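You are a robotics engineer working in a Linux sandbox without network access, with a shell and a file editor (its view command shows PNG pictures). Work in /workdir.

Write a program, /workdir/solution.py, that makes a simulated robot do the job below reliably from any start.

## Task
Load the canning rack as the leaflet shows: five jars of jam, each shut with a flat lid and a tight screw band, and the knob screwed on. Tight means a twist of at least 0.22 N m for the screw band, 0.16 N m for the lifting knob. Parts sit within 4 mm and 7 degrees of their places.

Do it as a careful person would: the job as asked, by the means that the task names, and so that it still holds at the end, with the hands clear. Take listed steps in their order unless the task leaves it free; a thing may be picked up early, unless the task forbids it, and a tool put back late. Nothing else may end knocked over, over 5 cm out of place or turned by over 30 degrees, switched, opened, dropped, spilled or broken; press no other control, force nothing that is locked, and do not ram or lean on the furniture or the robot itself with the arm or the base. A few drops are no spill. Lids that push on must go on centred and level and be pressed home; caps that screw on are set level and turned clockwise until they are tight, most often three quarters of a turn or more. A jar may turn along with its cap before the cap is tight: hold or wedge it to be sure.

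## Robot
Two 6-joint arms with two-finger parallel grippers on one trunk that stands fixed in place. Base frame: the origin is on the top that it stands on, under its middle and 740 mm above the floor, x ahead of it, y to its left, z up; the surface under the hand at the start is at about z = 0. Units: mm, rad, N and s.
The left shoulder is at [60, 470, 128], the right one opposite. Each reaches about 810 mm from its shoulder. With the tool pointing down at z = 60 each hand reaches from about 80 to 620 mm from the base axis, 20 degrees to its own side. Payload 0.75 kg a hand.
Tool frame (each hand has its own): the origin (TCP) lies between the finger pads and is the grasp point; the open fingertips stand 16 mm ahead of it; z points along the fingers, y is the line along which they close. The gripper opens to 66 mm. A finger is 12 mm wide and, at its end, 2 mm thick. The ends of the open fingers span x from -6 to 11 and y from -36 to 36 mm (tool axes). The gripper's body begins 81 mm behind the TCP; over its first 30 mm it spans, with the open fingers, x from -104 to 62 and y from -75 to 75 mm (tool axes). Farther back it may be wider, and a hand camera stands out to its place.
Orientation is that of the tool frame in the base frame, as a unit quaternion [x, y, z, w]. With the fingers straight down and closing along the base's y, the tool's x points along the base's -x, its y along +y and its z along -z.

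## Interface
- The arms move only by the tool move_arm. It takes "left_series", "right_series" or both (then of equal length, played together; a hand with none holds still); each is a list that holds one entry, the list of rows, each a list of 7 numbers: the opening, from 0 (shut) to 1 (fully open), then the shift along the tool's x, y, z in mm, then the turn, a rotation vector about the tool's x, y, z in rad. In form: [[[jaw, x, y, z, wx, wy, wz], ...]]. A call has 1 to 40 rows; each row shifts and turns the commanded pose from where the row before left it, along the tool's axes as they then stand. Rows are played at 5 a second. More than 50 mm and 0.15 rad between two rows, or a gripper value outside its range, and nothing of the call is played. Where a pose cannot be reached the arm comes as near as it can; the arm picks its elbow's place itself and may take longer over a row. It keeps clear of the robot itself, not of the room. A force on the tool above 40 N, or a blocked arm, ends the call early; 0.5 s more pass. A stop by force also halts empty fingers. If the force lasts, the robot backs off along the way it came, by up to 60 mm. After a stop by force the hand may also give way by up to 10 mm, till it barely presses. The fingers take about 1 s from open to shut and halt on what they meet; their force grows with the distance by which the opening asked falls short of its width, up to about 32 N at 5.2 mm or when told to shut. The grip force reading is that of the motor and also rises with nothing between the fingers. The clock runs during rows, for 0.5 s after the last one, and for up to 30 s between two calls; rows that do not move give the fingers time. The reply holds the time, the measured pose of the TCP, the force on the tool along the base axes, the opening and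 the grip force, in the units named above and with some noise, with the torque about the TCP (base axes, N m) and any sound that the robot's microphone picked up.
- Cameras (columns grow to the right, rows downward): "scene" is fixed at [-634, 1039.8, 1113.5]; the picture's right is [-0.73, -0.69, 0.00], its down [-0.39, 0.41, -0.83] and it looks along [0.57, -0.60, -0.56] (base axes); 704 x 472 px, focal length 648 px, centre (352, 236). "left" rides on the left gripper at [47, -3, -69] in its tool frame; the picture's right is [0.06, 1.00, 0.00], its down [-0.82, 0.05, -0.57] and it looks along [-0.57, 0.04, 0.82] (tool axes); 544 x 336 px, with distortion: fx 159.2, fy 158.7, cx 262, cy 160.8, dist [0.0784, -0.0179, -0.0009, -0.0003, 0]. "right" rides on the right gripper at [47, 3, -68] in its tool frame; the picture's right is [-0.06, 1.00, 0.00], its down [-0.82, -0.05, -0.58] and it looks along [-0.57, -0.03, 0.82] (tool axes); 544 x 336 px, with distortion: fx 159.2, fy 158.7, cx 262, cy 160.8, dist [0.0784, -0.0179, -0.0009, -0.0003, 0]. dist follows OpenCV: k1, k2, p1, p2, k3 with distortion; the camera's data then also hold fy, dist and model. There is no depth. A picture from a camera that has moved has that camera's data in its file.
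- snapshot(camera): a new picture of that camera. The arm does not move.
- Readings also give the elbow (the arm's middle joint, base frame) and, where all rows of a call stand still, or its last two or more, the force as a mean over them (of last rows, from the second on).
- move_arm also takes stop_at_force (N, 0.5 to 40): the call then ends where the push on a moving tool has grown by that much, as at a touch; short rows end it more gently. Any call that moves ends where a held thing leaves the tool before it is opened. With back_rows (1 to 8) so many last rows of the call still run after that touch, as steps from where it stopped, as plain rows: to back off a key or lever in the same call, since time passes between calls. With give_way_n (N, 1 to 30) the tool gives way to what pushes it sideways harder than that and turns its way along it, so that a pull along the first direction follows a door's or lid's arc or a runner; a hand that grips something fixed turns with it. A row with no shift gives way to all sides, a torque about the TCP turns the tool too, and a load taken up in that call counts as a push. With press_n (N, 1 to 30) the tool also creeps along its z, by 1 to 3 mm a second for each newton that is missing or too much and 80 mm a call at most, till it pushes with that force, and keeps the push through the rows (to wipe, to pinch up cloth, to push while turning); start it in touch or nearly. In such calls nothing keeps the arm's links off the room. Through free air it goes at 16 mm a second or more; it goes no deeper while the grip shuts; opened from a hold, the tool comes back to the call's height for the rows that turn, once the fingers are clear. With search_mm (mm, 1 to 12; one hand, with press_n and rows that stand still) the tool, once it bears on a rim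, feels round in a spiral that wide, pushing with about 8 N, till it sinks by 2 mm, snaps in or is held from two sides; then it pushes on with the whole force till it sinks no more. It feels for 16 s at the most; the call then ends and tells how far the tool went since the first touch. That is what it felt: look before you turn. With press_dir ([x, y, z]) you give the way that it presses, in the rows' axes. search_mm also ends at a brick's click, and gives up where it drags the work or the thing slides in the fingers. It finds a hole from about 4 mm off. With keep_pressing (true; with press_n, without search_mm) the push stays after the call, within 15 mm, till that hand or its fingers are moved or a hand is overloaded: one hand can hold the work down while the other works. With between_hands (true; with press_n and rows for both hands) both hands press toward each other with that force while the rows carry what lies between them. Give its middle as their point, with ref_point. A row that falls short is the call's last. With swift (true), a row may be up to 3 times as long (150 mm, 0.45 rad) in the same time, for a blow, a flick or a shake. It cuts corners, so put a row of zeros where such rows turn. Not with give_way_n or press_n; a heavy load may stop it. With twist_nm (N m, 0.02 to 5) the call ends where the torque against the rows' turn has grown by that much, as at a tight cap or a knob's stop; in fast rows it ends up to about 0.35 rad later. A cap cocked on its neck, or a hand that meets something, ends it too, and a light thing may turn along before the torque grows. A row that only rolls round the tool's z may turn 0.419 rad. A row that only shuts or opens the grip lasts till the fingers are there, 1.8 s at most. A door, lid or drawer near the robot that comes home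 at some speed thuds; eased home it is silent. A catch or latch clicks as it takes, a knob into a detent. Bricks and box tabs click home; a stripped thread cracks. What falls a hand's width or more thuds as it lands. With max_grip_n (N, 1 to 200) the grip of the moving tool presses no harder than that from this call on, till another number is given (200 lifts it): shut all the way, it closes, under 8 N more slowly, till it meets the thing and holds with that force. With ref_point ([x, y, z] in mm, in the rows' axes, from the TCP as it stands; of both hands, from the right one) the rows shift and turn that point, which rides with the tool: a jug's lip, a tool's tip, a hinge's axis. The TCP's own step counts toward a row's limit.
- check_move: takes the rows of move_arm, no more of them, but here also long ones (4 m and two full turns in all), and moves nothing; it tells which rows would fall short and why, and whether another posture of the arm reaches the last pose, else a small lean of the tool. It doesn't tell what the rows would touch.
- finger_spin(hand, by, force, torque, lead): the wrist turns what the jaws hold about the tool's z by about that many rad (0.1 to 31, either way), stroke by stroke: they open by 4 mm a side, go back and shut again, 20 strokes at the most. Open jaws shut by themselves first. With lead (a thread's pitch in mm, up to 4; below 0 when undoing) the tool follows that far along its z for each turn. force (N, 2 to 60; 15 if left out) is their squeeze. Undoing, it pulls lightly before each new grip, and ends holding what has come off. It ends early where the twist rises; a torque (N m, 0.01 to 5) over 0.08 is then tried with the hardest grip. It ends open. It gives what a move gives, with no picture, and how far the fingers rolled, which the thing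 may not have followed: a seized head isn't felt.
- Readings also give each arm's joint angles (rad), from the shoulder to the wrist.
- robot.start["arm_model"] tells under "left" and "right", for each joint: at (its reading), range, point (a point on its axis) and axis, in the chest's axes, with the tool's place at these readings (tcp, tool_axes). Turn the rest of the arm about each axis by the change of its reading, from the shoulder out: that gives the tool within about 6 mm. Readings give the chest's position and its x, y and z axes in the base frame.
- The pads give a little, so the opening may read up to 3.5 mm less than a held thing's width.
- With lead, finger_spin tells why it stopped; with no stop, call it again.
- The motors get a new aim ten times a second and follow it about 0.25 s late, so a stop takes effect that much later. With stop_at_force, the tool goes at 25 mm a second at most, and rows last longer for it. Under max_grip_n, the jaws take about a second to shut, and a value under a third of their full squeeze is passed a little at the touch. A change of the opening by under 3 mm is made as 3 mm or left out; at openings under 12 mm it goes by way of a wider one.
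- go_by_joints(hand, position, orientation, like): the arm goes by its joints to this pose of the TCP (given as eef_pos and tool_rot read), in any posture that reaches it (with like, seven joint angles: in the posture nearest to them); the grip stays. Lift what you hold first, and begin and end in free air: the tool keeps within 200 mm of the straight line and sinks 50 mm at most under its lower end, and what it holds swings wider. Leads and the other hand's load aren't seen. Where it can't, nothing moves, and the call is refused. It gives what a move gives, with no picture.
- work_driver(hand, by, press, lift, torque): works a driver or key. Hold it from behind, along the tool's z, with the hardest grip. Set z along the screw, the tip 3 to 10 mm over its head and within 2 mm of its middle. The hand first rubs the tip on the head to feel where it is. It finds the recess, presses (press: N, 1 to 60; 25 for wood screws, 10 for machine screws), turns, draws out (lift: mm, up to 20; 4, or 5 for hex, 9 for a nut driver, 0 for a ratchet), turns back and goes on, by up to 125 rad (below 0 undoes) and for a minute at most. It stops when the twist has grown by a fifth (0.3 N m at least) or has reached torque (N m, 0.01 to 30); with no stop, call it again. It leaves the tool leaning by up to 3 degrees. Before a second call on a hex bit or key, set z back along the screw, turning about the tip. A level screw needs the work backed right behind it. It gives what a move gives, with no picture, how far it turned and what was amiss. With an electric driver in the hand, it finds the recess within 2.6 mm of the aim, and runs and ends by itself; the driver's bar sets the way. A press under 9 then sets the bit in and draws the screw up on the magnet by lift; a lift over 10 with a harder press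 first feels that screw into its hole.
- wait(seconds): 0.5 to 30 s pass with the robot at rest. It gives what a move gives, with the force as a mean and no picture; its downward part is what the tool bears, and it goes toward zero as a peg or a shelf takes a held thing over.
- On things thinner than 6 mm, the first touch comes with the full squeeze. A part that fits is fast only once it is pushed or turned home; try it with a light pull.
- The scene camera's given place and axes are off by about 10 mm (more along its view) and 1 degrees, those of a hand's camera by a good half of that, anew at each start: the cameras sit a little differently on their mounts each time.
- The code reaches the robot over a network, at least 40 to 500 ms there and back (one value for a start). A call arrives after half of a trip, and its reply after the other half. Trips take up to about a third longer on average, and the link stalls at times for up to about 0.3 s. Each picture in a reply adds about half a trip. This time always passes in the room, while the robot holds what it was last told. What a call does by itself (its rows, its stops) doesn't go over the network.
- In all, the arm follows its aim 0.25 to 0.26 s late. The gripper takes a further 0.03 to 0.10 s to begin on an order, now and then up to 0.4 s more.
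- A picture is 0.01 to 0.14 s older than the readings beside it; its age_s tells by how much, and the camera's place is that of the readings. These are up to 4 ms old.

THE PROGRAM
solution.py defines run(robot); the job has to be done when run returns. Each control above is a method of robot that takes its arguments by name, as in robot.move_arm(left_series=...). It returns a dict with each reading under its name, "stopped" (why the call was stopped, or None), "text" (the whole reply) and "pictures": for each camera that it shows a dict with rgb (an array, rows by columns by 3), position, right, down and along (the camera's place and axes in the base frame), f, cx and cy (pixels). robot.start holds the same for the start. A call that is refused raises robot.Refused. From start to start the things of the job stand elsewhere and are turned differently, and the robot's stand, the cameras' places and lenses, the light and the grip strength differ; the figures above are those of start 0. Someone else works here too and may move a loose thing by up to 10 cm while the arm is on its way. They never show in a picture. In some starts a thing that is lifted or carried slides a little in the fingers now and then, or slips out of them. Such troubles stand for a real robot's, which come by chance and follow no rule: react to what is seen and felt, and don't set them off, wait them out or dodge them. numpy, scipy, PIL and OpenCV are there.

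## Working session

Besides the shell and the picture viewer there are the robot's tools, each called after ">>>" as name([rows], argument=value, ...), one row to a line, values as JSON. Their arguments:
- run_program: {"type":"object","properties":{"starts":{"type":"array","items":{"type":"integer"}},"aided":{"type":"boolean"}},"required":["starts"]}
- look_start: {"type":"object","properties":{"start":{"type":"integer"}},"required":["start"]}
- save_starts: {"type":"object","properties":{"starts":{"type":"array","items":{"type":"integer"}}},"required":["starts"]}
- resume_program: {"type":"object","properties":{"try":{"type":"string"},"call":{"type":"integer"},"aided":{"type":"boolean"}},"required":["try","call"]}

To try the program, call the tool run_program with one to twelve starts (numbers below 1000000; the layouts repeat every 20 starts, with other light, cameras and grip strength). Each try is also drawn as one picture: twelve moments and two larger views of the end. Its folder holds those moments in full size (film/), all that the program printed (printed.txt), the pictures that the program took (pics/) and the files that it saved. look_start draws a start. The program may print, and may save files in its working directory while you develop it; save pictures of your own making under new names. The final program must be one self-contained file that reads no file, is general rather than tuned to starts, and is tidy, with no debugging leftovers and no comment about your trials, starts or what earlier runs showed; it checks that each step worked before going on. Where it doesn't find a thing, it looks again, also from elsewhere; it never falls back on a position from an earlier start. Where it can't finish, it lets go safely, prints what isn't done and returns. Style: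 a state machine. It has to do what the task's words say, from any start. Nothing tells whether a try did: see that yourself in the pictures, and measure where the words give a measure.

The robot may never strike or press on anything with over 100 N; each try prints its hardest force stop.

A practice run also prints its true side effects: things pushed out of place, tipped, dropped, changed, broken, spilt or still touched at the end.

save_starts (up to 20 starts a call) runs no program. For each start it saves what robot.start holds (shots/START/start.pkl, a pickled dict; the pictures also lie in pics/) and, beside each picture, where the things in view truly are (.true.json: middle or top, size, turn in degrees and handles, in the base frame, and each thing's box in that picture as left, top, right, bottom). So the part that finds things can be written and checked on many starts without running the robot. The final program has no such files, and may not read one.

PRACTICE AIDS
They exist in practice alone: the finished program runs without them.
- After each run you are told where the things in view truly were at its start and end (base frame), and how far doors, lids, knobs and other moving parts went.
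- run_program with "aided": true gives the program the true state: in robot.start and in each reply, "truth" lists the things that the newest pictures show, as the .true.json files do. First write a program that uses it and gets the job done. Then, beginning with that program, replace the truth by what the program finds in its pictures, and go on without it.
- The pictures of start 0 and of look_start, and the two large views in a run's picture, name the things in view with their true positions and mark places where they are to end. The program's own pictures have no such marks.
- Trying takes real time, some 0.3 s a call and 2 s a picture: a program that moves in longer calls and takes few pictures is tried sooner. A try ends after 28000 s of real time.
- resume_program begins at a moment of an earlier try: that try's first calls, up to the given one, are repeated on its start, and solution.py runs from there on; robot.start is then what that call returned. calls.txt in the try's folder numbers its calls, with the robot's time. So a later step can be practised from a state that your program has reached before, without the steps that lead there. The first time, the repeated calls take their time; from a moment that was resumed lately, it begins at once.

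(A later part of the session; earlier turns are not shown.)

```bash
cd /workdir
cat > dev/p1_base.py <<'EOF'
import cv2
import numpy as np
from scipy import ndimage
from scipy.optimize import least_squares
from scipy.spatial import cKDTree
from scipy.spatial.transform import Rotation

# ---------------------------------------------------------------- geometry (mm, rad)

UP = np.array([0.0, 0.0, 1.0])


def unit(v):
    v = np.asarray(v, float)
    return v / (np.linalg.norm(v, axis=-1, keepdims=True) + 1e-12)


def rot(v):
    """The rotation matrix of a rotation vector."""
    return cv2.Rodrigues(np.asarray(v, float).reshape(3, 1))[0]


def rotvec(m):
    return Rotation.from_matrix(m).as_rotvec()


def frame(rotation=None, origin=(0.0, 0.0, 0.0)):
    pose = np.eye(4)
    if rotation is not None:
        pose[:3, :3] = rotation
    pose[:3, 3] = origin
    return pose


def inv(pose):
    return frame(pose[:3, :3].T, -pose[:3, :3].T @ pose[:3, 3])


def apply(pose, points):
    return np.asarray(points, float) @ pose[:3, :3].T + pose[:3, 3]


def shifted(pose, by):
    return frame(pose[:3, :3], pose[:3, 3] + by)


def raised(pose, by):
    return shifted(pose, UP * by)


def nudged(pose, x):
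    """The pose shifted by x[:3] and turned about its own origin by x[3:], in the outer axes."""
    return frame(rot(x[3:]) @ pose[:3, :3], pose[:3, 3] + x[:3])


def difference(pose, other):
    """The x for which nudged(other, x) is pose."""
    return np.r_[pose[:3, 3] - other[:3, 3], rotvec(pose[:3, :3] @ other[:3, :3].T)]


def swing(a, b):
    """The shortest rotation that takes direction a to direction b."""
    a, b = unit(a), unit(b)
    axis = np.cross(a, b)
    return rot(unit(axis) * np.arctan2(np.linalg.norm(axis), a @ b))


def angle(a, b):
    return float(np.arccos(np.clip(unit(a) @ unit(b), -1, 1)))


def wrap(a):
    return (a + np.pi) % (2 * np.pi) - np.pi


def heading_of(v):
    return float(np.arctan2(v[1], v[0]))


def level(a):
    """The level unit vector of a heading."""
    return np.array([np.cos(a), np.sin(a), 0.0])


def hand_axes(heading, lean=0.0):
    """Tool axes with the fingers down, the camera facing the heading and the fingers leant toward it."""
    return rot(UP * heading) @ rot([0, -lean, 0]) @ np.diag([-1.0, 1.0, -1.0])


class Trouble(Exception):
    """A step did not work."""

EOF
cat > dev/p2_arm.py <<'EOF'

# ---------------------------------------------------------------- the arms

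JOINTS = [0, 1, 3, 4, 5, 6]
FULL_OPENING = 66.0
WEIGHTS = np.array([1, 1, 1, 200, 200, 200.0])


class Arm:
    """One arm. Poses are true ones: the joint readings plus offsets that the pictures give."""

    def __init__(self, robot, side):
        self.robot, self.side = robot, side
        model = robot.start["arm_model"][side]
        chest = np.array(robot.start["chest position"])
        self.rest = np.array(model["at"])[JOINTS]
        self.limits = np.array(model["range"])[JOINTS]
        self.pivots = np.array(model["point"])[JOINTS] + chest
        self.axes = unit(np.array(model["axis"])[JOINTS])
        self.tool = frame(rot(rotvec(np.array(model["tool_axes"]).T)), np.array(model["tcp"]) + chest)
        self.shoulder = self.pivots[1]
        self.offsets = np.zeros(6)
        self.jaw = 1.0
        self.read(robot.start)
        self.aim = self.q + self.lag(self.q).mean(0)

    def forward(self, q):
        """The tool's pose and Jacobian at these joint angles."""
        turn, shift = np.eye(3), np.zeros(3)
        axes, pivots = np.empty((6, 3)), np.empty((6, 3))
        for j in range(6):
            axes[j], pivots[j] = turn @ self.axes[j], turn @ self.pivots[j] + shift
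            turn = turn @ rot(self.axes[j] * (q[j] - self.rest[j]))
            shift = pivots[j] - turn @ self.pivots[j]
        pose = frame(turn, shift) @ self.tool
        return pose, np.vstack([np.cross(axes, pose[:3, 3] - pivots).T, axes.T])

    def solve(self, pose, q):
        """The joint angles near q that give the pose, or None."""
        q = np.array(q, float)
        for _ in range(30):
            now, jacobian = self.forward(q)
            error = difference(pose, now) * WEIGHTS
            if np.linalg.norm(error) < 0.01:
                return q
            jacobian = jacobian * WEIGHTS[:, None]
            step = np.linalg.solve(jacobian.T @ jacobian + 4 * np.eye(6), jacobian.T @ error)
            q += step * min(1.0, 0.4 / (np.abs(step).max() + 1e-9))
        return None

    def wrist(self, pose):
        """The wrist's place, from the shoulder."""
        return pose[:3, 3] - 200 * pose[:3, 2] - self.shoulder

    def posture(self, pose):
        """The elbow-up joint angles for a pose, or None if it is out of comfortable reach."""
        wrist = self.wrist(pose)
        if np.linalg.norm(wrist) > 590 or np.hypot(*wrist[:2]) < 135:
            return None
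        bearing = heading_of(wrist)
        guess = self.rest.copy()
        guess[0] += self.axes[0, 2] * wrap(bearing - heading_of(self.wrist(self.tool)))
        turn = rotvec(pose[:3, :3] @ self.forward(guess)[0][:3, :3].T)[2]
        guess[5] = wrap(guess[5] + np.sign(self.axes[5, 2]) * turn)
        q = self.solve(pose, guess)
        if q is None or (q < self.limits[:, 0] + 0.1).any() or (q > self.limits[:, 1] - 0.1).any():
            return None
        return q

    def lag(self, q):
        """How far each joint's aim lies from the joint while it moves up (row 0) or down (row 1)."""
        far = np.hypot(*self.wrist(self.forward(q)[0])[:2]) - 238
        return 1e-3 * np.array([[2.3, -0.7 - 0.018 * far, -1.0, 3.3, 4.3, 2.5],
                                [-2.3, -14.0 - 0.081 * far, -16.0, -3.3, -3.5, -2.5]])

    def read(self, reply):
        self.reply = reply
        q = np.array(reply[self.side + "_joint angles"])[JOINTS]
        self.read_pose = frame(Rotation.from_quat(reply[self.side + "_tool_rot"]).as_matrix(),
                               reply[self.side + "_eef_pos"])
        exact = self.solve(self.read_pose, q)
        self.q = q if exact is None else exact
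        self.width = float(reply[self.side + "_width"])
        self.force = np.array(reply.get(self.side + "_mean force", reply[self.side + "_contact_force"]), float)

    @property
    def pose(self):
        return self.forward(self.q + self.offsets)[0]

    def play(self, rows, **options):
        rows = [[float(v) for v in row] for row in rows]
        self.read(self.robot.move_arm(**{self.side + "_series": [rows]}, **options))
        return self.reply

    def still(self, count):
        return [[self.jaw, 0, 0, 0, 0, 0, 0]] * count

    def set_jaw(self, width, rows=3, **options):
        self.jaw = float(np.clip(width / FULL_OPENING, 0, 1))
        self.play(self.still(rows), **options)

    def track(self, poses, step):
        """Joint readings, one set a row, along straight lines through the poses."""
        q, here, track = self.q + self.offsets, self.pose, []
        for pose, stride in zip(poses, np.broadcast_to(step, len(poses))):
            gap = difference(pose, here)
            count = int(max(1, np.ceil(np.linalg.norm(gap[:3]) / stride), np.ceil(np.linalg.norm(gap[3:]) / 0.12)))
            for i in range(1, count + 1):
                q = self.solve(nudged(here, gap * i / count), q)
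                if q is None or (q < self.limits[:, 0]).any() or (q > self.limits[:, 1]).any():
                    raise Trouble(f"the {self.side} arm can't reach {np.round(pose[:3, 3])}")
                track.append(q - self.offsets)
            here = pose
        return track

    def follow(self, track, free=True, settle=2, **options):
        """Runs along the joint track, aiming each joint ahead by its sag and friction."""
        rows, q, aim, way = [], self.q.copy(), self.aim.copy(), np.zeros(6)
        for goal in track:
            moves = np.abs(goal - q) > 6e-4
            way = np.where(moves, np.sign(goal - q), way)
            q = np.where(moves, goal, q)
            up, down = q + self.lag(q)
            after = np.where(way > 0, up, np.where(way < 0, down, np.clip(aim, down, up)))
            start, end = self.forward(aim)[0], self.forward(after)[0]
            gap = difference(end, start)
            count = int(max(1, np.ceil(np.linalg.norm(gap[:3]) / 49), np.ceil(np.linalg.norm(gap[3:]) / 0.148)))
            for i in range(count):
                leg = inv(nudged(start, gap * i / count)) @ nudged(start, gap * (i + 1) / count)
                rows.append([self.jaw, *leg[:3, 3], *rotvec(leg[:3, :3])])
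            aim = after
        rows += self.still(settle)
        before = self.q.copy()
        while rows and not self.play(rows[:40], **options)["stopped"]:
            rows = rows[40:]
        self.aim = aim
        up, down = self.q + self.lag(self.q)
        if rows or np.abs(self.q - q).max() > 0.06:
            self.aim = (up + down) / 2
            return False
        if free:
            slid = (way != 0) & ((np.abs(self.q - before) > 4e-4) | ((q - self.q) * way > 0))
            self.aim = np.where(slid, aim + 0.7 * (np.where(way > 0, up, down) - aim), aim)
        return True

    def move(self, *poses, step=30.0, **options):
        """Straight lines through the poses; tells whether the whole way was run."""
        return self.follow(self.track(poses, step), **options)

    def travel(self, pose, step=30.0):
        """To a far pose in free air, by an even change of the joints at an even height."""
        goal = self.posture(pose)
        if goal is None:
            raise Trouble(f"the {self.side} arm can't reach {np.round(pose[:3, 3])}")
        start, low, high = self.q + self.offsets, self.pose[2, 3], pose[2, 3]
        way = [self.forward(start + (goal - start) * t)[0] for t in np.linspace(0, 1, 9)[1:]]
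        for t, stop in zip(np.linspace(0, 1, 9)[1:], way):
            stop[2, 3] = low + (high - low) * t
        gaps = [difference(b, a) for a, b in zip([self.pose] + way, way)]
        size = max(max(np.linalg.norm(g[:3]) / step, np.linalg.norm(g[3:]) / 0.12) for g in gaps)
        return self.move(*(way if size > 0.6 else way[1::2] if size > 0.25 else way[-1:]), step=step)

    def settle_at(self, pose, within=0.7, step=15.0):
        """Moves to the pose and takes out what is left of the error."""
        for _ in range(3):
            self.move(pose, step=step)
            if np.linalg.norm(difference(pose, self.pose) * [1, 1, 0.6, 60, 60, 30]) < within:
                break

EOF
cat > dev/build.py <<'EOF'
import glob,sys
def core(): return ''.join(open(f).read() for f in sorted(glob.glob('/workdir/dev/p[0-9]_*.py')))
if __name__=='__main__':
    open('/workdir/dev/core.py','w').write(core())
    if len(sys.argv)>1 and sys.argv[1]=='final': open('/workdir/solution.py','w').write(core())
EOF
python3 dev/build.py
cat > solution.py <<'EOF'
import sys; sys.path.insert(0,'/workdir/dev')
from core import *
np.set_printoptions(precision=2,suppress=True,linewidth=200)
def run(robot):
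    T=robot.start['truth']
    get=lambda n,T=T:[np.array(t['centre']) for t in T if t['name']==n]
    rack=get('canning rack')[0]
    R=Arm(robot,'right'); L=Arm(robot,'left')
    rng=np.random.default_rng(0)
    def err(a,p): d=difference(p,a.pose); return np.r_[d[:3],np.degrees(d[3:])]
    for a,base,hd,ln in((L,[220,-60,110],-1.2,.27),(L,[400,300,80],-.5,.27),(R,[300,-300,150],0,0),(R,[200,-30,150],1,0)):
        p=frame(hand_axes(hd,ln),base); a.travel(p); print('travel',err(a,p))
        for s in(10,10,4,4,2,2,1,1):
            p=nudged(p,rng.normal(0,s,6)*[1,1,1,.003,.003,.003]); a.move(p); e1=err(a,p); a.move(p); print(s,e1,err(a,p))
        if a is L and base[0]==400: a.travel(frame(hand_axes(0),[300,300,200]))
    off=np.array([-1,3,-3.])
    hd=.85; A=hand_axes(hd); c=rack*[1,1,0]+off-A[:,0]*3.5
    R.set_jaw(40); R.travel(frame(A,c+[0,0,150])); R.settle_at(frame(A,c+[0,0,130])); R.settle_at(frame(A,c+[0,0,88]))
    R.set_jaw(0,rows=6); print('width',R.width,R.reply['right_finger_force'],R.force)
    robot.snapshot(camera='right')
    R.move(frame(A,c+[0,0,105]),step=8); print(R.force,err(R,frame(A,c+[0,0,105]))); print([t for t in robot.snapshot(camera='right')['truth'] if 'rack' in t['name']])
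    c=np.array([200,-55,0])+off
    R.move(frame(A,c+[0,0,105]),step=15); print(R.force); print([t for t in robot.snapshot(camera='scene')['truth'] if 'rack' in t['name']])
    R.move(frame(A,c+[0,0,87]),step=5); print(R.force)
    R.set_jaw(66); R.move(frame(A,c+[0,0,170])); print([t for t in robot.snapshot(camera='right')['truth'] if 'rack' in t['name']])
EOF
```

```text
(no output)
```

>>> run_program(starts=[0], aided=true)

```text
start 0: the program ran to its end; ended at 141 s after 86 calls; force stops 0; side effects: none; picture: runs/005_start0/film.png
truly, at the start (base frame, mm): canning rack middle [404.0, -63.0, 50.0], turned -89.0 degrees; canning jar middle [288.0, -244.0, 41.0], turned 36.0 degrees; flat lid middle [291.0, 107.0, 19.0], turned 90.0 degrees; canning jar middle [383.0, -258.0, 41.0], turned 93.0 degrees; flat lid middle [375.0, 107.0, 19.0], turned 90.0 degrees; canning jar middle [492.0, -278.0, 41.0], turned -81.0 degrees; flat lid middle [459.0, 107.0, 19.0], turned 90.0 degrees; canning jar middle [302.0, -349.0, 41.0], turned 93.0 degrees; flat lid middle [291.0, 189.0, 19.0], turned 90.0 degrees; canning jar middle [388.0, -344.0, 41.0], turned 93.0 degrees; flat lid middle [375.0, 189.0, 19.0], turned 90.0 degrees; screw band middle [326.0, 266.0, 16.0], turned 90.0 degrees; screw band middle [510.0, 205.0, 13.0], turned 21.0 degrees; screw band middle [451.0, 306.0, 16.0], turned -166.0 degrees; screw band middle [461.0, 401.0, 13.0], turned -116.0 degrees; screw band middle [304.0, 370.0, 16.0], turned -16.0 degrees
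truly, at the end (base frame, mm): canning rack middle [201.0, -58.0, 50.0], turned -88.0 degrees; canning jar middle [288.0, -244.0, 41.0], turned 36.0 degrees; flat lid middle [291.0, 107.0, 19.0], turned 90.0 degrees; canning jar middle [383.0, -258.0, 41.0], turned 93.0 degrees; flat lid middle [375.0, 107.0, 19.0], turned 90.0 degrees; canning jar middle [492.0, -278.0, 41.0], turned -81.0 degrees; flat lid middle [459.0, 107.0, 19.0], turned 90.0 degrees; canning jar middle [302.0, -349.0, 41.0], turned 93.0 degrees; flat lid middle [291.0, 189.0, 19.0], turned 90.0 degrees; canning jar middle [388.0, -344.0, 41.0], turned 93.0 degrees; flat lid middle [375.0, 189.0, 19.0], turned 90.0 degrees; screw band middle [326.0, 266.0, 16.0], turned 90.0 degrees; screw band middle [510.0, 205.0, 13.0], turned 21.0 degrees; screw band middle [451.0, 306.0, 16.0], turned -166.0 degrees; screw band middle [461.0, 401.0, 13.0], turned -116.0 degrees; screw band middle [304.0, 370.0, 16.0], turned -16.0 degrees
5 -1.23  0.12  0.05 -0.26] [-1.18 -0.75 -1.33 -0.1   0.36  0.17]
10 [ 1.03 -0.4   1.77 -0.14 -0.37 -0.13] [-1.17  0.5  -1.33  0.08  0.31  0.35]
4 [ 0.49  0.32  0.33  0.13 -0.18 -0.45] [-1.01 -0.28 -1.07 -0.38  0.22  0.41]
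4 [-0.28  0.   -1.14  0.27  0.15 -0.09] [-0.18  0.6   0.36 -0.11 -0.01 -0.27]
2 [0.63 0.67 0.01 0.09 0.09 0.26] [-0.47 -0.33 -0.19 -0.11 -0.15 -0.37]
2 [0.63 1.67 0.98 0.1  0.16 0.26] [-0.37 -1.13 -0.12 -0.13 -0.04 -0.12]
1 [ 0.15 -0.9   0.37  0.06 -0.28  0.18] [-0.25  0.    0.37 -0.07  0.1   0.12]
1 [ 0.56  1.18  0.33 -0.07 -0.03 -0.03] [ 0.56 -0.22  0.43 -0.05 -0.04 -0.14]
travel [ 0.6   0.9   1.8   0.34 -0.23 -0.  ]
10 [-0.29  0.24 -0.71 -0.    0.18  0.32] [-0.29  0.14  2.09  0.34 -0.16  0.1 ]
10 [ 0.47 -0.2  -1.28 -0.17  0.1  -0.14] [-0.53 -1.1   1.72  0.06  0.22 -0.03]
4 [-0.03  0.05 -0.41 -0.2  -0.2  -0.45] [ 0.17 -0.05 -0.31 -0.2  -0.07  0.11]
4 [ 1.24  0.61 -0.12 -0.03 -0.11 -0.21] [-1.36 -0.69 -0.72  0.08  0.02  0.13]
2 [ 0.32  0.6  -0.37 -0.07  0.21 -0.03] [ 1.02 -0.4   0.53  0.16 -0.01 -0.13]
2 [ 1.17 -0.48  0.19 -0.08 -0.13  0.18] [-0.63 -0.58  0.39  0.03 -0.03 -0.28]
1 [ 0.63 -0.06 -0.52 -0.01 -0.26 -0.18] [-0.47  0.24  0.38  0.1  -0.01  0.15]
1 [ 0.67 -0.03  0.02  0.17  0.17  0.21] [0.67 0.07 0.02 0.17 0.17 0.21]
travel [-0.1   0.2  -0.2   0.01 -0.26 -0.35]
10 [-0.71 -0.49 -0.92 -0.09  0.11  0.07] [ 1.09  0.01 -0.32 -0.09  0.11 -0.18]
10 [-0.49  0.25 -0.31 -0.12  0.19 -0.21] [ 0.71  0.75  0.49  0.14 -0.05  0.25]
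4 [ 0.61 -0.08  0.04  0.19 -0.21  0.07] [ 0.11 -0.28  0.64 -0.17 -0.02 -0.03]
4 [ 0.19  0.08 -0.09 -0.16 -0.04 -0.03] [-0.21 -0.22  0.01 -0.01  0.18  0.07]
2 [ 0.28  0.51  0.54  0.28 -0.29 -0.3 ] [-0.62 -0.59 -0.26 -0.29  0.07  0.2 ]
2 [ 0.11 -0.89 -2.2   0.04  0.17  0.  ] [ 0.41 -0.19  0.4   0.2   0.13  0.  ]
1 [ 0.31 -0.14  1.51 -0.29 -0.06 -0.01] [ 0.61  1.26 -0.59  0.27 -0.15 -0.  ]
1 [-0.07 -0.75  0.36 -0.33  0.01 -0.24] [ 0.33  0.25 -0.24  0.23 -0.08 -0.13]
width 10.5 31.6 [12.68 14.83 -0.16]
[-6.49 -7.17 -9.36] [ 0.91 -0.27 -3.3  -0.1  -0.05  0.03]
[{'name': 'canning rack', 'centre': [404.0, -63.0, 69.0], 'size': [208.0, 208.0, 100.0], 'yaw': -89.0, 'tilt': 0, 'foot_top_z': [19.0, 120.0]}]
[ 5.62 16.88 -6.43]
[{'name': 'canning rack', 'centre': [199.0, -59.0, 57.0], 'size': [208.0, 208.0, 100.0], 'yaw': -89.0, 'tilt': 1, 'foot_top_z': [4.0, 110.0]}]
[ 4.32 12.84 -1.87]
[{'name': 'canning rack', 'centre': [201.0, -58.0, 50.0], 'size': [208.0, 208.0, 100.0], 'yaw': -88.0, 'tilt': 0, 'foot_top_z': [0.0, 100.0]}]
```

```bash
cd /workdir
cat > dev/rec.py <<'EOF'
import pickle, zlib, numpy as np
class Recorder:
    """wraps the robot; logs calls; pictures are kept in the pickle"""
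    def __init__(s,robot,keep_truth=True):
        s._r=robot; s.start=robot.start; s.Refused=robot.Refused; s.log=[('start',{},robot.start)]; s.tag=None; s.truth=robot.start.get('truth'); s.n=0
    def __getattr__(s,name):
        f=getattr(s._r,name)
        def g(**k):
            s.n+=1
            r=f(**k); s.log.append((name,dict(k,tag=s.tag),r))
            if r.get('truth') is not None: s.truth=r['truth']
            return r
        return g
    def save(s,path='rec.pkl'): pickle.dump(s.log,open(path,'wb'))
def shots(path):
    """[(tag, side, picture, last move reply, truth)]"""
    log=pickle.load(open(path,'rb')); last=log[0][2]; out=[]
    for n,k,r in log[1:]:
        if n=='snapshot': out.append((k['tag'],k['camera'],r['pictures'][k['camera']],last,r.get('truth')))
        elif 'time' in r: last=r
    return log[0][2],out
EOF
cat > solution.py <<'EOF'
import sys; sys.path.insert(0,'/workdir/dev')
from core import *
from rec import Recorder
def run(robot):
    robot=Recorder(robot)
    try: go(robot)
    finally: robot.save()
def go(robot):
    known={}
    def note(T):
        for t in T or []:
            if not any(k[0]==t['name'] and np.linalg.norm(np.array(k[1])-t['centre'])<20 for k in known): known[(t['name'],tuple(t['centre']))]=t
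    note(robot.start['truth'])
    get=lambda n:sorted([t for t in known.values() if t['name']==n],key=lambda t:-t['tilt'])
    R=Arm(robot,'right'); L=Arm(robot,'left')
    def snap(a,tag): robot.tag=tag; note(robot.snapshot(camera=a.side)['truth'])
    def at(a,hd,ln,p,tag):
        try: a.travel(frame(hand_axes(hd,ln),p),step=45)
        except Trouble as e: print('skip',tag); return False
        snap(a,tag); return True
    at(L,0,0,[220,130,260],'survey'); L.set_jaw(30); snap(L,'half'); L.jaw=1
    at(L,0,0,[350,160,230],'survey'); at(L,0,0,[380,330,230],'survey'); at(L,0,0,[240,330,260],'survey')
    at(R,0,0,[290,-70,220],'survey'); at(R,0,0,[150,-70,260],'survey'); R.set_jaw(30); snap(R,'half'); R.jaw=1
    at(R,0,0,[180,-260,280],'survey'); at(R,0,0,[340,-290,250],'survey'); at(R,0,0,[430,-320,170],'survey')
    def close(a,t,top,ln):
        c=np.array(t['centre']); hd=heading_of(c-a.shoulder)*.5
        if at(a,hd,ln,[c[0],c[1],top+100],('look',t)):
            at(a,hd,ln,[c[0],c[1],top+45],('near',t)); a.move(raised(a.pose,55),settle=0)
    for t in get('canning jar')[:3]: close(R,t,80,0)
    for t in get('lifting knob'):
        c=np.array(t['centre']); at(R,0.3,0,[c[0]-10,c[1],170],('look',t)); at(R,0.3,0,[c[0]-10,c[1],112],('near',t)); print('knob',t)
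    for t in get('screw band')[:3]: close(L,t,25,.25)
    for t in get('flat lid')[1:3]: close(L,t,21,.25)
EOF
```

```text
(no output)
```

>>> run_program(starts=[20,21,22,23,24,25,26,27,28,29], aided=true)

```text
start 20: the program ran to its end; ended at 79 s after 62 calls; force stops 0; side effects: none; picture: runs/006_start20/film.png
truly, at the start (base frame, mm): canning rack middle [404.0, -63.0, 50.0], turned -89.0 degrees; canning jar middle [288.0, -244.0, 41.0], turned 36.0 degrees; flat lid middle [291.0, 107.0, 19.0], turned 90.0 degrees; canning jar middle [383.0, -258.0, 41.0], turned 93.0 degrees; flat lid middle [375.0, 107.0, 19.0], turned 90.0 degrees; canning jar middle [492.0, -277.0, 41.0], turned -81.0 degrees; flat lid middle [459.0, 107.0, 19.0], turned 90.0 degrees; canning jar middle [302.0, -349.0, 41.0], turned 93.0 degrees; flat lid middle [291.0, 189.0, 19.0], turned 90.0 degrees; canning jar middle [388.0, -344.0, 41.0], turned 93.0 degrees; flat lid middle [375.0, 189.0, 19.0], turned 90.0 degrees; screw band middle [326.0, 266.0, 16.0], turned 90.0 degrees; screw band middle [510.0, 205.0, 13.0], turned 21.0 degrees; screw band middle [451.0, 306.0, 16.0], turned -166.0 degrees; screw band middle [461.0, 402.0, 13.0], turned -116.0 degrees; screw band middle [304.0, 370.0, 16.0], turned -16.0 degrees
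truly, at the end (base frame, mm): canning rack middle [404.0, -63.0, 50.0], turned -89.0 degrees; flat lid middle [291.0, 107.0, 19.0], turned 90.0 degrees; canning jar middle [383.0, -258.0, 41.0], turned 93.0 degrees; flat lid middle [375.0, 107.0, 19.0], turned 90.0 degrees; canning jar middle [492.0, -277.0, 41.0], turned -81.0 degrees; flat lid middle [459.0, 107.0, 19.0], turned 90.0 degrees; flat lid middle [291.0, 189.0, 19.0], turned 90.0 degrees; canning jar middle [388.0, -344.0, 41.0], turned 93.0 degrees; flat lid middle [375.0, 189.0, 19.0], turned 90.0 degrees; screw band middle [326.0, 266.0, 16.0], turned 90.0 degrees; screw band middle [510.0, 205.0, 13.0], turned 21.0 degrees; screw band middle [451.0, 306.0, 16.0], turned -166.0 degrees; screw band middle [461.0, 402.0, 13.0], turned -116.0 degrees; screw band middle [304.0, 370.0, 16.0], turned -16.0 degrees; lifting knob middle [510.0, -401.0, 16.0], turned 5.0 degrees; lid board middle [375.0, 230.0, 8.0], turned -90.0 degrees

start 21: the program ran to its end; ended at 68 s after 66 calls; force stops 0; side effects: none; picture: runs/006_start21/film.png
truly, at the start (base frame, mm): canning rack middle [343.0, -54.0, 50.0], turned -94.0 degrees; canning jar middle [219.0, -230.0, 41.0], turned 155.0 degrees; flat lid middle [228.0, 123.0, 19.0], turned 87.0 degrees; canning jar middle [322.0, -238.0, 41.0], turned 88.0 degrees; flat lid middle [312.0, 118.0, 19.0], turned 87.0 degrees; canning jar middle [440.0, -255.0, 41.0], turned 109.0 degrees; flat lid middle [395.0, 113.0, 19.0], turned 87.0 degrees; canning jar middle [233.0, -320.0, 41.0], turned 88.0 degrees; flat lid middle [233.0, 204.0, 19.0], turned 87.0 degrees; canning jar middle [322.0, -345.0, 41.0], turned -18.0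 degrees; flat lid middle [317.0, 199.0, 19.0], turned 87.0 degrees; screw band middle [238.0, 286.0, 16.0], turned 87.0 degrees; screw band middle [314.0, 291.0, 16.0], turned 86.0 degrees; screw band middle [414.0, 212.0, 16.0], turned -145.0 degrees; screw band middle [231.0, 390.0, 16.0], turned 62.0 degrees; screw band middle [418.0, 355.0, 16.0], turned 3.0 degrees
truly, at the end (base frame, mm): canning rack middle [343.0, -54.0, 50.0], turned -94.0 degrees; canning jar middle [219.0, -230.0, 41.0], turned 155.0 degrees; flat lid middle [228.0, 123.0, 19.0], turned 87.0 degrees; canning jar middle [322.0, -238.0, 41.0], turned 88.0 degrees; flat lid middle [312.0, 118.0, 19.0], turned 87.0 degrees; canning jar middle [440.0, -255.0, 41.0], turned 109.0 degrees; flat lid middle [395.0, 113.0, 19.0], turned 87.0 degrees; canning jar middle [233.0, -320.0, 41.0], turned 88.0 degrees; flat lid middle [233.0, 204.0, 19.0], turned 87.0 degrees; canning jar middle [322.0, -345.0, 41.0], turned -18.0 degrees; flat lid middle [317.0, 199.0, 19.0], turned 87.0 degrees; screw band middle [238.0, 286.0, 16.0], turned 87.0 degrees; screw band middle [314.0, 291.0, 16.0], turned 86.0 degrees; screw band middle [414.0, 212.0, 16.0], turned -145.0 degrees; screw band middle [231.0, 390.0, 16.0], turned 62.0 degrees; screw band middle [418.0, 355.0, 16.0], turned 3.0 degrees
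knob {'name': 'lifting knob', 'centre': [425.0, -329.0, 21.0], 'size': [32.0, 32.0, 26.0], 'yaw': -37.0, 'tilt': 0, 'foot_top_z': [8.0, 34.0]}

start 22: the program ran to its end; ended at 91 s after 62 calls; force stops 0; side effects: none; picture: runs/006_start22/film.png
truly, at the start (base frame, mm): canning rack middle [361.0, -67.0, 50.0], turned -87.0 degrees; canning jar middle [254.0, -260.0, 41.0], turned 153.0 degrees; flat lid middle [301.0, 101.0, 19.0], turned 93.0 degrees; canning jar middle [367.0, -250.0, 41.0], turned 95.0 degrees; flat lid middle [385.0, 105.0, 19.0], turned 93.0 degrees; canning jar middle [484.0, -291.0, 41.0], turned 39.0 degrees; flat lid middle [469.0, 109.0, 19.0], turned 93.0 degrees; canning jar middle [290.0, -344.0, 41.0], turned 95.0 degrees; flat lid middle [297.0, 183.0, 19.0], turned 93.0 degrees; canning jar middle [400.0, -388.0, 39.0], turned 57.0 degrees; flat lid middle [381.0, 187.0, 19.0], turned 93.0 degrees; screw band middle [293.0, 265.0, 16.0], turned 93.0 degrees; screw band middle [377.0, 269.0, 16.0], turned 93.0 degrees; screw band middle [493.0, 255.0, 16.0], turned -99.0 degrees; screw band middle [290.0, 347.0, 16.0], turned 93.0 degrees; screw band middle [374.0, 351.0, 16.0], turned 93.0 degrees
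truly, at the end (base frame, mm): canning rack middle [361.0, -67.0, 50.0], turned -87.0 degrees; canning jar middle [254.0, -260.0, 41.0], turned 153.0 degrees; flat lid middle [301.0, 101.0, 19.0], turned 93.0 degrees; canning jar middle [367.0, -250.0, 41.0], turned 95.0 degrees; flat lid middle [385.0, 105.0, 19.0], turned 93.0 degrees; canning jar middle [484.0, -291.0, 41.0], turned 39.0 degrees; flat lid middle [469.0, 109.0, 19.0], turned 93.0 degrees; canning jar middle [290.0, -344.0, 41.0], turned 95.0 degrees; flat lid middle [297.0, 183.0, 19.0], turned 93.0 degrees; canning jar middle [400.0, -388.0, 39.0], turned 57.0 degrees; flat lid middle [381.0, 187.0, 19.0], turned 93.0 degrees; screw band middle [293.0, 265.0, 16.0], turned 93.0 degrees; screw band middle [377.0, 269.0, 16.0], turned 93.0 degrees; screw band middle [493.0, 255.0, 16.0], turned -99.0 degrees; screw band middle [290.0, 347.0, 16.0], turned 93.0 degrees; screw band middle [374.0, 351.0, 16.0], turned 93.0 degrees

start 23: the program ran to its end; ended at 65 s after 62 calls; force stops 0; side effects: none; picture: runs/006_start23/film.png
truly, at the start (base frame, mm): canning rack middle [371.0, -35.0, 50.0], turned -93.0 degrees; canning jar middle [286.0, -203.0, 41.0], turned 88.0 degrees; flat lid middle [297.0, 154.0, 19.0], turned 87.0 degrees; canning jar middle [372.0, -206.0, 41.0], turned 88.0 degrees; flat lid middle [381.0, 149.0, 19.0], turned 87.0 degrees; canning jar middle [458.0, -209.0, 41.0], turned 88.0 degrees; flat lid middle [465.0, 145.0, 19.0], turned 87.0 degrees; canning jar middle [260.0, -317.0, 41.0], turned 20.0 degrees; flat lid middle [301.0, 235.0, 19.0], turned 87.0 degrees; canning jar middle [381.0, -333.0, 41.0], turned 56.0 degrees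; flat lid middle [385.0, 231.0, 19.0], turned 87.0 degrees; screw band middle [305.0, 317.0, 16.0], turned 87.0 degrees; screw band middle [389.0, 313.0, 16.0], turned 87.0 degrees; screw band middle [510.0, 274.0, 16.0], turned -118.0 degrees; screw band middle [310.0, 399.0, 16.0], turned 87.0 degrees; screw band middle [396.0, 439.0, 14.0], turned 66.0 degrees
truly, at the end (base frame, mm): canning rack middle [371.0, -35.0, 50.0], turned -93.0 degrees; canning jar middle [286.0, -203.0, 41.0], turned 88.0 degrees; flat lid middle [297.0, 154.0, 19.0], turned 87.0 degrees; canning jar middle [372.0, -206.0, 41.0], turned 88.0 degrees; flat lid middle [381.0, 149.0, 19.0], turned 87.0 degrees; canning jar middle [458.0, -209.0, 41.0], turned 88.0 degrees; flat lid middle [465.0, 145.0, 19.0], turned 87.0 degrees; canning jar middle [260.0, -317.0, 41.0], turned 20.0 degrees; flat lid middle [301.0, 235.0, 19.0], turned 87.0 degrees; canning jar middle [381.0, -333.0, 41.0], turned 56.0 degrees; flat lid middle [385.0, 231.0, 19.0], turned 87.0 degrees; screw band middle [305.0, 317.0, 16.0], turned 87.0 degrees; screw band middle [389.0, 313.0, 16.0], turned 87.0 degrees; screw band middle [510.0, 274.0, 16.0], turned -118.0 degrees; screw band middle [310.0, 399.0, 16.0], turned 87.0 degrees; screw band middle [396.0, 439.0, 14.0], turned 66.0 degrees

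start 24: the program ran to its end; ended at 54 s after 57 calls; force stops 0; side effects: none; picture: runs/006_start24/film.png
truly, at the start (base frame, mm): canning rack middle [338.0, -25.0, 50.0], turned -84.0 degrees; canning jar middle [186.0, -191.0, 39.0], turned 78.0 degrees; flat lid middle [240.0, 156.0, 19.0], turned 92.0 degrees; canning jar middle [323.0, -209.0, 41.0], turned 86.0 degrees; flat lid middle [324.0, 159.0, 19.0], turned 92.0 degrees; canning jar middle [409.0, -215.0, 41.0], turned 86.0 degrees; flat lid middle [408.0, 162.0, 19.0], turned 92.0 degrees; canning jar middle [258.0, -348.0, 38.0], turned 12.0 degrees; flat lid middle [237.0, 238.0, 19.0], turned 92.0 degrees; canning jar middle [355.0, -313.0, 41.0], turned 136.0 degrees; flat lid middle [321.0, 241.0, 19.0], turned 92.0 degrees; screw band middle [234.0, 320.0, 16.0], turned 92.0 degrees; screw band middle [318.0, 323.0, 16.0], turned 92.0 degrees; screw band middle [406.0, 282.0, 16.0], turned 123.0 degrees; screw band middle [225.0, 447.0, 14.0], turned -83.0 degrees; screw band middle [318.0, 451.0, 14.0], turned -28.0 degrees
truly, at the end (base frame, mm): canning rack middle [338.0, -25.0, 50.0], turned -84.0 degrees; canning jar middle [186.0, -191.0, 39.0], turned 78.0 degrees; flat lid middle [240.0, 156.0, 19.0], turned 92.0 degrees; canning jar middle [323.0, -209.0, 41.0], turned 86.0 degrees; flat lid middle [324.0, 159.0, 19.0], turned 92.0 degrees; canning jar middle [409.0, -215.0, 41.0], turned 86.0 degrees; flat lid middle [408.0, 162.0, 19.0], turned 92.0 degrees; canning jar middle [258.0, -348.0, 38.0], turned 12.0 degrees; flat lid middle [237.0, 238.0, 19.0], turned 92.0 degrees; canning jar middle [355.0, -313.0, 41.0], turned 136.0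 degrees; flat lid middle [321.0, 241.0, 19.0], turned 92.0 degrees; screw band middle [234.0, 320.0, 16.0], turned 92.0 degrees; screw band middle [318.0, 323.0, 16.0], turned 92.0 degrees; screw band middle [406.0, 282.0, 16.0], turned 123.0 degrees; screw band middle [225.0, 447.0, 14.0], turned -83.0 degrees; screw band middle [318.0, 451.0, 14.0], turned -28.0 degrees
skip ('look', {'name': 'screw band', 'centre': [225.0, 447.0, 14.0], 'size': [57.0, 57.0, 15.0], 'yaw': -83.0, 'tilt': 13, 'foot_top_z': [-1.0, 28.0]})

start 25: the program ran to its end; ended at 62 s after 62 calls; force stops 0; side effects: none; picture: runs/006_start25/film.png
truly, at the start (base frame, mm): canning rack middle [366.0, -64.0, 50.0], turned -92.0 degrees; canning jar middle [255.0, -227.0, 41.0], turned 40.0 degrees; flat lid middle [291.0, 107.0, 19.0], turned 90.0 degrees; canning jar middle [365.0, -247.0, 41.0], turned 93.0 degrees; flat lid middle [375.0, 107.0, 19.0], turned 90.0 degrees; canning jar middle [477.0, -254.0, 41.0], turned 134.0 degrees; flat lid middle [459.0, 107.0, 19.0], turned 90.0 degrees; canning jar middle [229.0, -376.0, 37.0], turned -144.0 degrees; flat lid middle [291.0, 189.0, 19.0], turned 90.0 degrees; canning jar middle [357.0, -361.0, 41.0], turned -107.0 degrees; flat lid middle [375.0, 189.0, 19.0], turned 90.0 degrees; screw band middle [275.0, 284.0, 16.0], turned -150.0 degrees; screw band middle [375.0, 271.0, 16.0], turned 90.0 degrees; screw band middle [473.0, 205.0, 16.0], turned 57.0 degrees; screw band middle [513.0, 314.0, 13.0], turned 52.0 degrees; screw band middle [380.0, 384.0, 16.0], turned -97.0 degrees
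truly, at the end (base frame, mm): canning rack middle [366.0, -64.0, 50.0], turned -92.0 degrees; canning jar middle [255.0, -227.0, 41.0], turned 40.0 degrees; flat lid middle [291.0, 107.0, 19.0], turned 90.0 degrees; canning jar middle [365.0, -247.0, 41.0], turned 93.0 degrees; flat lid middle [375.0, 107.0, 19.0], turned 90.0 degrees; canning jar middle [477.0, -254.0, 41.0], turned 134.0 degrees; flat lid middle [459.0, 107.0, 19.0], turned 90.0 degrees; canning jar middle [229.0, -376.0, 37.0], turned -144.0 degrees; flat lid middle [291.0, 189.0, 19.0], turned 90.0 degrees; canning jar middle [357.0, -361.0, 41.0], turned -107.0 degrees; flat lid middle [375.0, 189.0, 19.0], turned 90.0 degrees; screw band middle [275.0, 284.0, 16.0], turned -150.0 degrees; screw band middle [375.0, 271.0, 16.0], turned 90.0 degrees; screw band middle [473.0, 205.0, 16.0], turned 57.0 degrees; screw band middle [513.0, 314.0, 13.0], turned 52.0 degrees; screw band middle [380.0, 384.0, 16.0], turned -97.0 degrees

start 26: the program ran to its end; ended at 61 s after 66 calls; force stops 0; side effects: none; picture: runs/006_start26/film.png
truly, at the start (base frame, mm): canning rack middle [375.0, -65.0, 50.0], turned -90.0 degrees; canning jar middle [292.0, -241.0, 41.0], turned 78.0 degrees; flat lid middle [286.0, 103.0, 19.0], turned 91.0 degrees; canning jar middle [376.0, -259.0, 41.0], turned 78.0 degrees; flat lid middle [370.0, 104.0, 19.0], turned 91.0 degrees; canning jar middle [461.0, -276.0, 41.0], turned 78.0 degrees; flat lid middle [454.0, 105.0, 19.0], turned 91.0 degrees; canning jar middle [275.0, -325.0, 41.0], turned 78.0 degrees; flat lid middle [285.0, 185.0, 19.0], turned 91.0 degrees; canning jar middle [359.0, -343.0, 41.0], turned 78.0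 degrees; flat lid middle [369.0, 186.0, 19.0], turned 91.0 degrees; screw band middle [285.0, 267.0, 16.0], turned 91.0 degrees; screw band middle [459.0, 180.0, 16.0], turned 157.0 degrees; screw band middle [443.0, 263.0, 16.0], turned 11.0 degrees; screw band middle [312.0, 339.0, 16.0], turned 4.0 degrees; screw band middle [396.0, 364.0, 16.0], turned -24.0 degrees
truly, at the end (base frame, mm): canning rack middle [375.0, -65.0, 50.0], turned -90.0 degrees; canning jar middle [292.0, -241.0, 41.0], turned 78.0 degrees; flat lid middle [286.0, 103.0, 19.0], turned 91.0 degrees; canning jar middle [376.0, -259.0, 41.0], turned 78.0 degrees; flat lid middle [370.0, 104.0, 19.0], turned 91.0 degrees; canning jar middle [461.0, -276.0, 41.0], turned 78.0 degrees; flat lid middle [454.0, 105.0, 19.0], turned 91.0 degrees; canning jar middle [275.0, -325.0, 41.0], turned 78.0 degrees; flat lid middle [285.0, 185.0, 19.0], turned 91.0 degrees; canning jar middle [359.0, -343.0, 41.0], turned 78.0 degrees; flat lid middle [369.0, 186.0, 19.0], turned 91.0 degrees; screw band middle [285.0, 267.0, 16.0], turned 91.0 degrees; screw band middle [459.0, 180.0, 16.0], turned 157.0 degrees; screw band middle [443.0, 263.0, 16.0], turned 11.0 degrees; screw band middle [396.0, 364.0, 16.0], turned -24.0 degrees; lifting knob middle [499.0, -387.0, 13.0], turned 127.0 degrees
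knob {'name': 'lifting knob', 'centre': [499.0, -387.0, 13.0], 'size': [32.0, 32.0, 26.0], 'yaw': 127.0, 'tilt': 0, 'foot_top_z': [0.0, 26.0]}

start 27: the program ran to its end; ended at 57 s after 57 calls; force stops 0; side effects: none; picture: runs/006_start27/film.png
truly, at the start (base frame, mm): canning rack middle [325.0, -65.0, 50.0], turned -90.0 degrees; canning jar middle [233.0, -224.0, 41.0], turned 124.0 degrees; flat lid middle [238.0, 107.0, 19.0], turned 88.0 degrees; canning jar middle [336.0, -242.0, 41.0], turned 92.0 degrees; flat lid middle [322.0, 104.0, 19.0], turned 88.0 degrees; canning jar middle [446.0, -219.0, 41.0], turned 176.0 degrees; flat lid middle [406.0, 100.0, 19.0], turned 88.0 degrees; canning jar middle [200.0, -365.0, 38.0], turned -142.0 degrees; flat lid middle [242.0, 189.0, 19.0], turned 88.0 degrees; canning jar middle [384.0, -366.0, 41.0], turned 69.0 degrees; flat lid middle [326.0, 186.0, 19.0], turned 88.0 degrees; screw band middle [245.0, 271.0, 16.0], turned 88.0 degrees; screw band middle [329.0, 268.0, 16.0], turned 88.0 degrees; screw band middle [413.0, 279.0, 16.0], turned -151.0 degrees; screw band middle [218.0, 395.0, 12.0], turned -47.0 degrees; screw band middle [337.0, 390.0, 15.0], turned 128.0 degrees
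truly, at the end (base frame, mm): canning rack middle [325.0, -65.0, 50.0], turned -90.0 degrees; canning jar middle [233.0, -224.0, 41.0], turned 124.0 degrees; flat lid middle [238.0, 107.0, 19.0], turned 88.0 degrees; canning jar middle [336.0, -242.0, 41.0], turned 92.0 degrees; flat lid middle [322.0, 104.0, 19.0], turned 88.0 degrees; canning jar middle [446.0, -219.0, 41.0], turned 176.0 degrees; flat lid middle [406.0, 100.0, 19.0], turned 88.0 degrees; canning jar middle [200.0, -365.0, 38.0], turned -142.0 degrees; flat lid middle [242.0, 189.0, 19.0], turned 88.0 degrees; canning jar middle [384.0, -366.0, 41.0], turned 69.0 degrees; flat lid middle [326.0, 186.0, 19.0], turned 88.0 degrees; screw band middle [245.0, 271.0, 16.0], turned 88.0 degrees; screw band middle [329.0, 268.0, 16.0], turned 88.0 degrees; screw band middle [413.0, 279.0, 16.0], turned -151.0 degrees; screw band middle [218.0, 395.0, 12.0], turned -47.0 degrees; screw band middle [337.0, 390.0, 15.0], turned 128.0 degrees
skip ('look', {'name': 'screw band', 'centre': [218.0, 395.0, 12.0], 'size': [57.0, 57.0, 15.0], 'yaw': -47.0, 'tilt': 10, 'foot_top_z': [-1.0, 26.0]})

start 28: the program ran to its end; ended at 64 s after 62 calls; force stops 0; side effects: none; picture: runs/006_start28/film.png
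truly, at the start (base frame, mm): canning rack middle [356.0, -71.0, 50.0], turned -86.0 degrees; canning jar middle [261.0, -253.0, 41.0], turned 7.0 degrees; flat lid middle [291.0, 107.0, 19.0], turned 90.0 degrees; canning jar middle [383.0, -268.0, 41.0], turned 85.0 degrees; flat lid middle [375.0, 107.0, 19.0], turned 90.0 degrees; canning jar middle [473.0, -258.0, 41.0], turned -25.0 degrees; flat lid middle [459.0, 107.0, 19.0], turned 90.0 degrees; canning jar middle [246.0, -397.0, 39.0], turned 164.0 degrees; flat lid middle [291.0, 189.0, 19.0], turned 90.0 degrees; canning jar middle [375.0, -353.0, 41.0], turned 85.0 degrees; flat lid middle [375.0, 189.0, 19.0], turned 90.0 degrees; screw band middle [291.0, 271.0, 16.0], turned 90.0 degrees; screw band middle [394.0, 285.0, 16.0], turned 60.0 degrees; screw band middle [508.0, 291.0, 14.0], turned -131.0 degrees; screw band middle [303.0, 397.0, 14.0], turned -7.0 degrees; screw band middle [400.0, 399.0, 14.0], turned -83.0 degrees
truly, at the end (base frame, mm): canning rack middle [356.0, -71.0, 50.0], turned -86.0 degrees; canning jar middle [261.0, -253.0, 41.0], turned 7.0 degrees; flat lid middle [291.0, 107.0, 19.0], turned 90.0 degrees; canning jar middle [383.0, -268.0, 41.0], turned 85.0 degrees; flat lid middle [375.0, 107.0, 19.0], turned 90.0 degrees; canning jar middle [473.0, -258.0, 41.0], turned -25.0 degrees; flat lid middle [459.0, 107.0, 19.0], turned 90.0 degrees; canning jar middle [246.0, -397.0, 39.0], turned 164.0 degrees; flat lid middle [291.0, 189.0, 19.0], turned 90.0 degrees; canning jar middle [375.0, -353.0, 41.0], turned 85.0 degrees; flat lid middle [375.0, 189.0, 19.0], turned 90.0 degrees; screw band middle [291.0, 271.0, 16.0], turned 90.0 degrees; screw band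 middle [394.0, 285.0, 16.0], turned 60.0 degrees; screw band middle [508.0, 291.0, 14.0], turned -131.0 degrees; screw band middle [303.0, 397.0, 14.0], turned -7.0 degrees; screw band middle [400.0, 399.0, 14.0], turned -83.0 degrees

start 29: the program ran to its end; ended at 60 s after 62 calls; force stops 0; side effects: none; picture: runs/006_start29/film.png
truly, at the start (base frame, mm): canning rack middle [369.0, -68.0, 50.0], turned -95.0 degrees; canning jar middle [295.0, -250.0, 41.0], turned 90.0 degrees; flat lid middle [286.0, 101.0, 19.0], turned 89.0 degrees; canning jar middle [381.0, -250.0, 41.0], turned 90.0 degrees; flat lid middle [370.0, 99.0, 19.0], turned 89.0 degrees; canning jar middle [471.0, -278.0, 41.0], turned 61.0 degrees; flat lid middle [454.0, 98.0, 19.0], turned 89.0 degrees; canning jar middle [295.0, -336.0, 41.0], turned 90.0 degrees; flat lid middle [288.0, 183.0, 19.0], turned 89.0 degrees; canning jar middle [378.0, -369.0, 41.0], turned 32.0 degrees; flat lid middle [372.0, 181.0, 19.0], turned 89.0 degrees; screw band middle [289.0, 292.0, 16.0], turned 167.0 degrees; screw band middle [373.0, 263.0, 16.0], turned 89.0 degrees; screw band middle [482.0, 281.0, 16.0], turned -173.0 degrees; screw band middle [237.0, 399.0, 12.0], turned -10.0 degrees; screw band middle [482.0, 369.0, 14.0], turned -47.0 degrees
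truly, at the end (base frame, mm): canning rack middle [369.0, -68.0, 50.0], turned -95.0 degrees; canning jar middle [295.0, -250.0, 41.0], turned 90.0 degrees; flat lid middle [286.0, 101.0, 19.0], turned 89.0 degrees; canning jar middle [381.0, -250.0, 41.0], turned 90.0 degrees; flat lid middle [370.0, 99.0, 19.0], turned 89.0 degrees; canning jar middle [471.0, -278.0, 41.0], turned 61.0 degrees; flat lid middle [454.0, 98.0, 19.0], turned 89.0 degrees; canning jar middle [295.0, -336.0, 41.0], turned 90.0 degrees; flat lid middle [288.0, 183.0, 19.0], turned 89.0 degrees; canning jar middle [378.0, -369.0, 41.0], turned 32.0 degrees; flat lid middle [372.0, 181.0, 19.0], turned 89.0 degrees; screw band middle [289.0, 292.0, 16.0], turned 167.0 degrees; screw band middle [373.0, 263.0, 16.0], turned 89.0 degrees; screw band middle [482.0, 281.0, 16.0], turned -173.0 degrees; screw band middle [237.0, 399.0, 12.0], turned -10.0 degrees; screw band middle [482.0, 369.0, 14.0], turned -47.0 degrees
```

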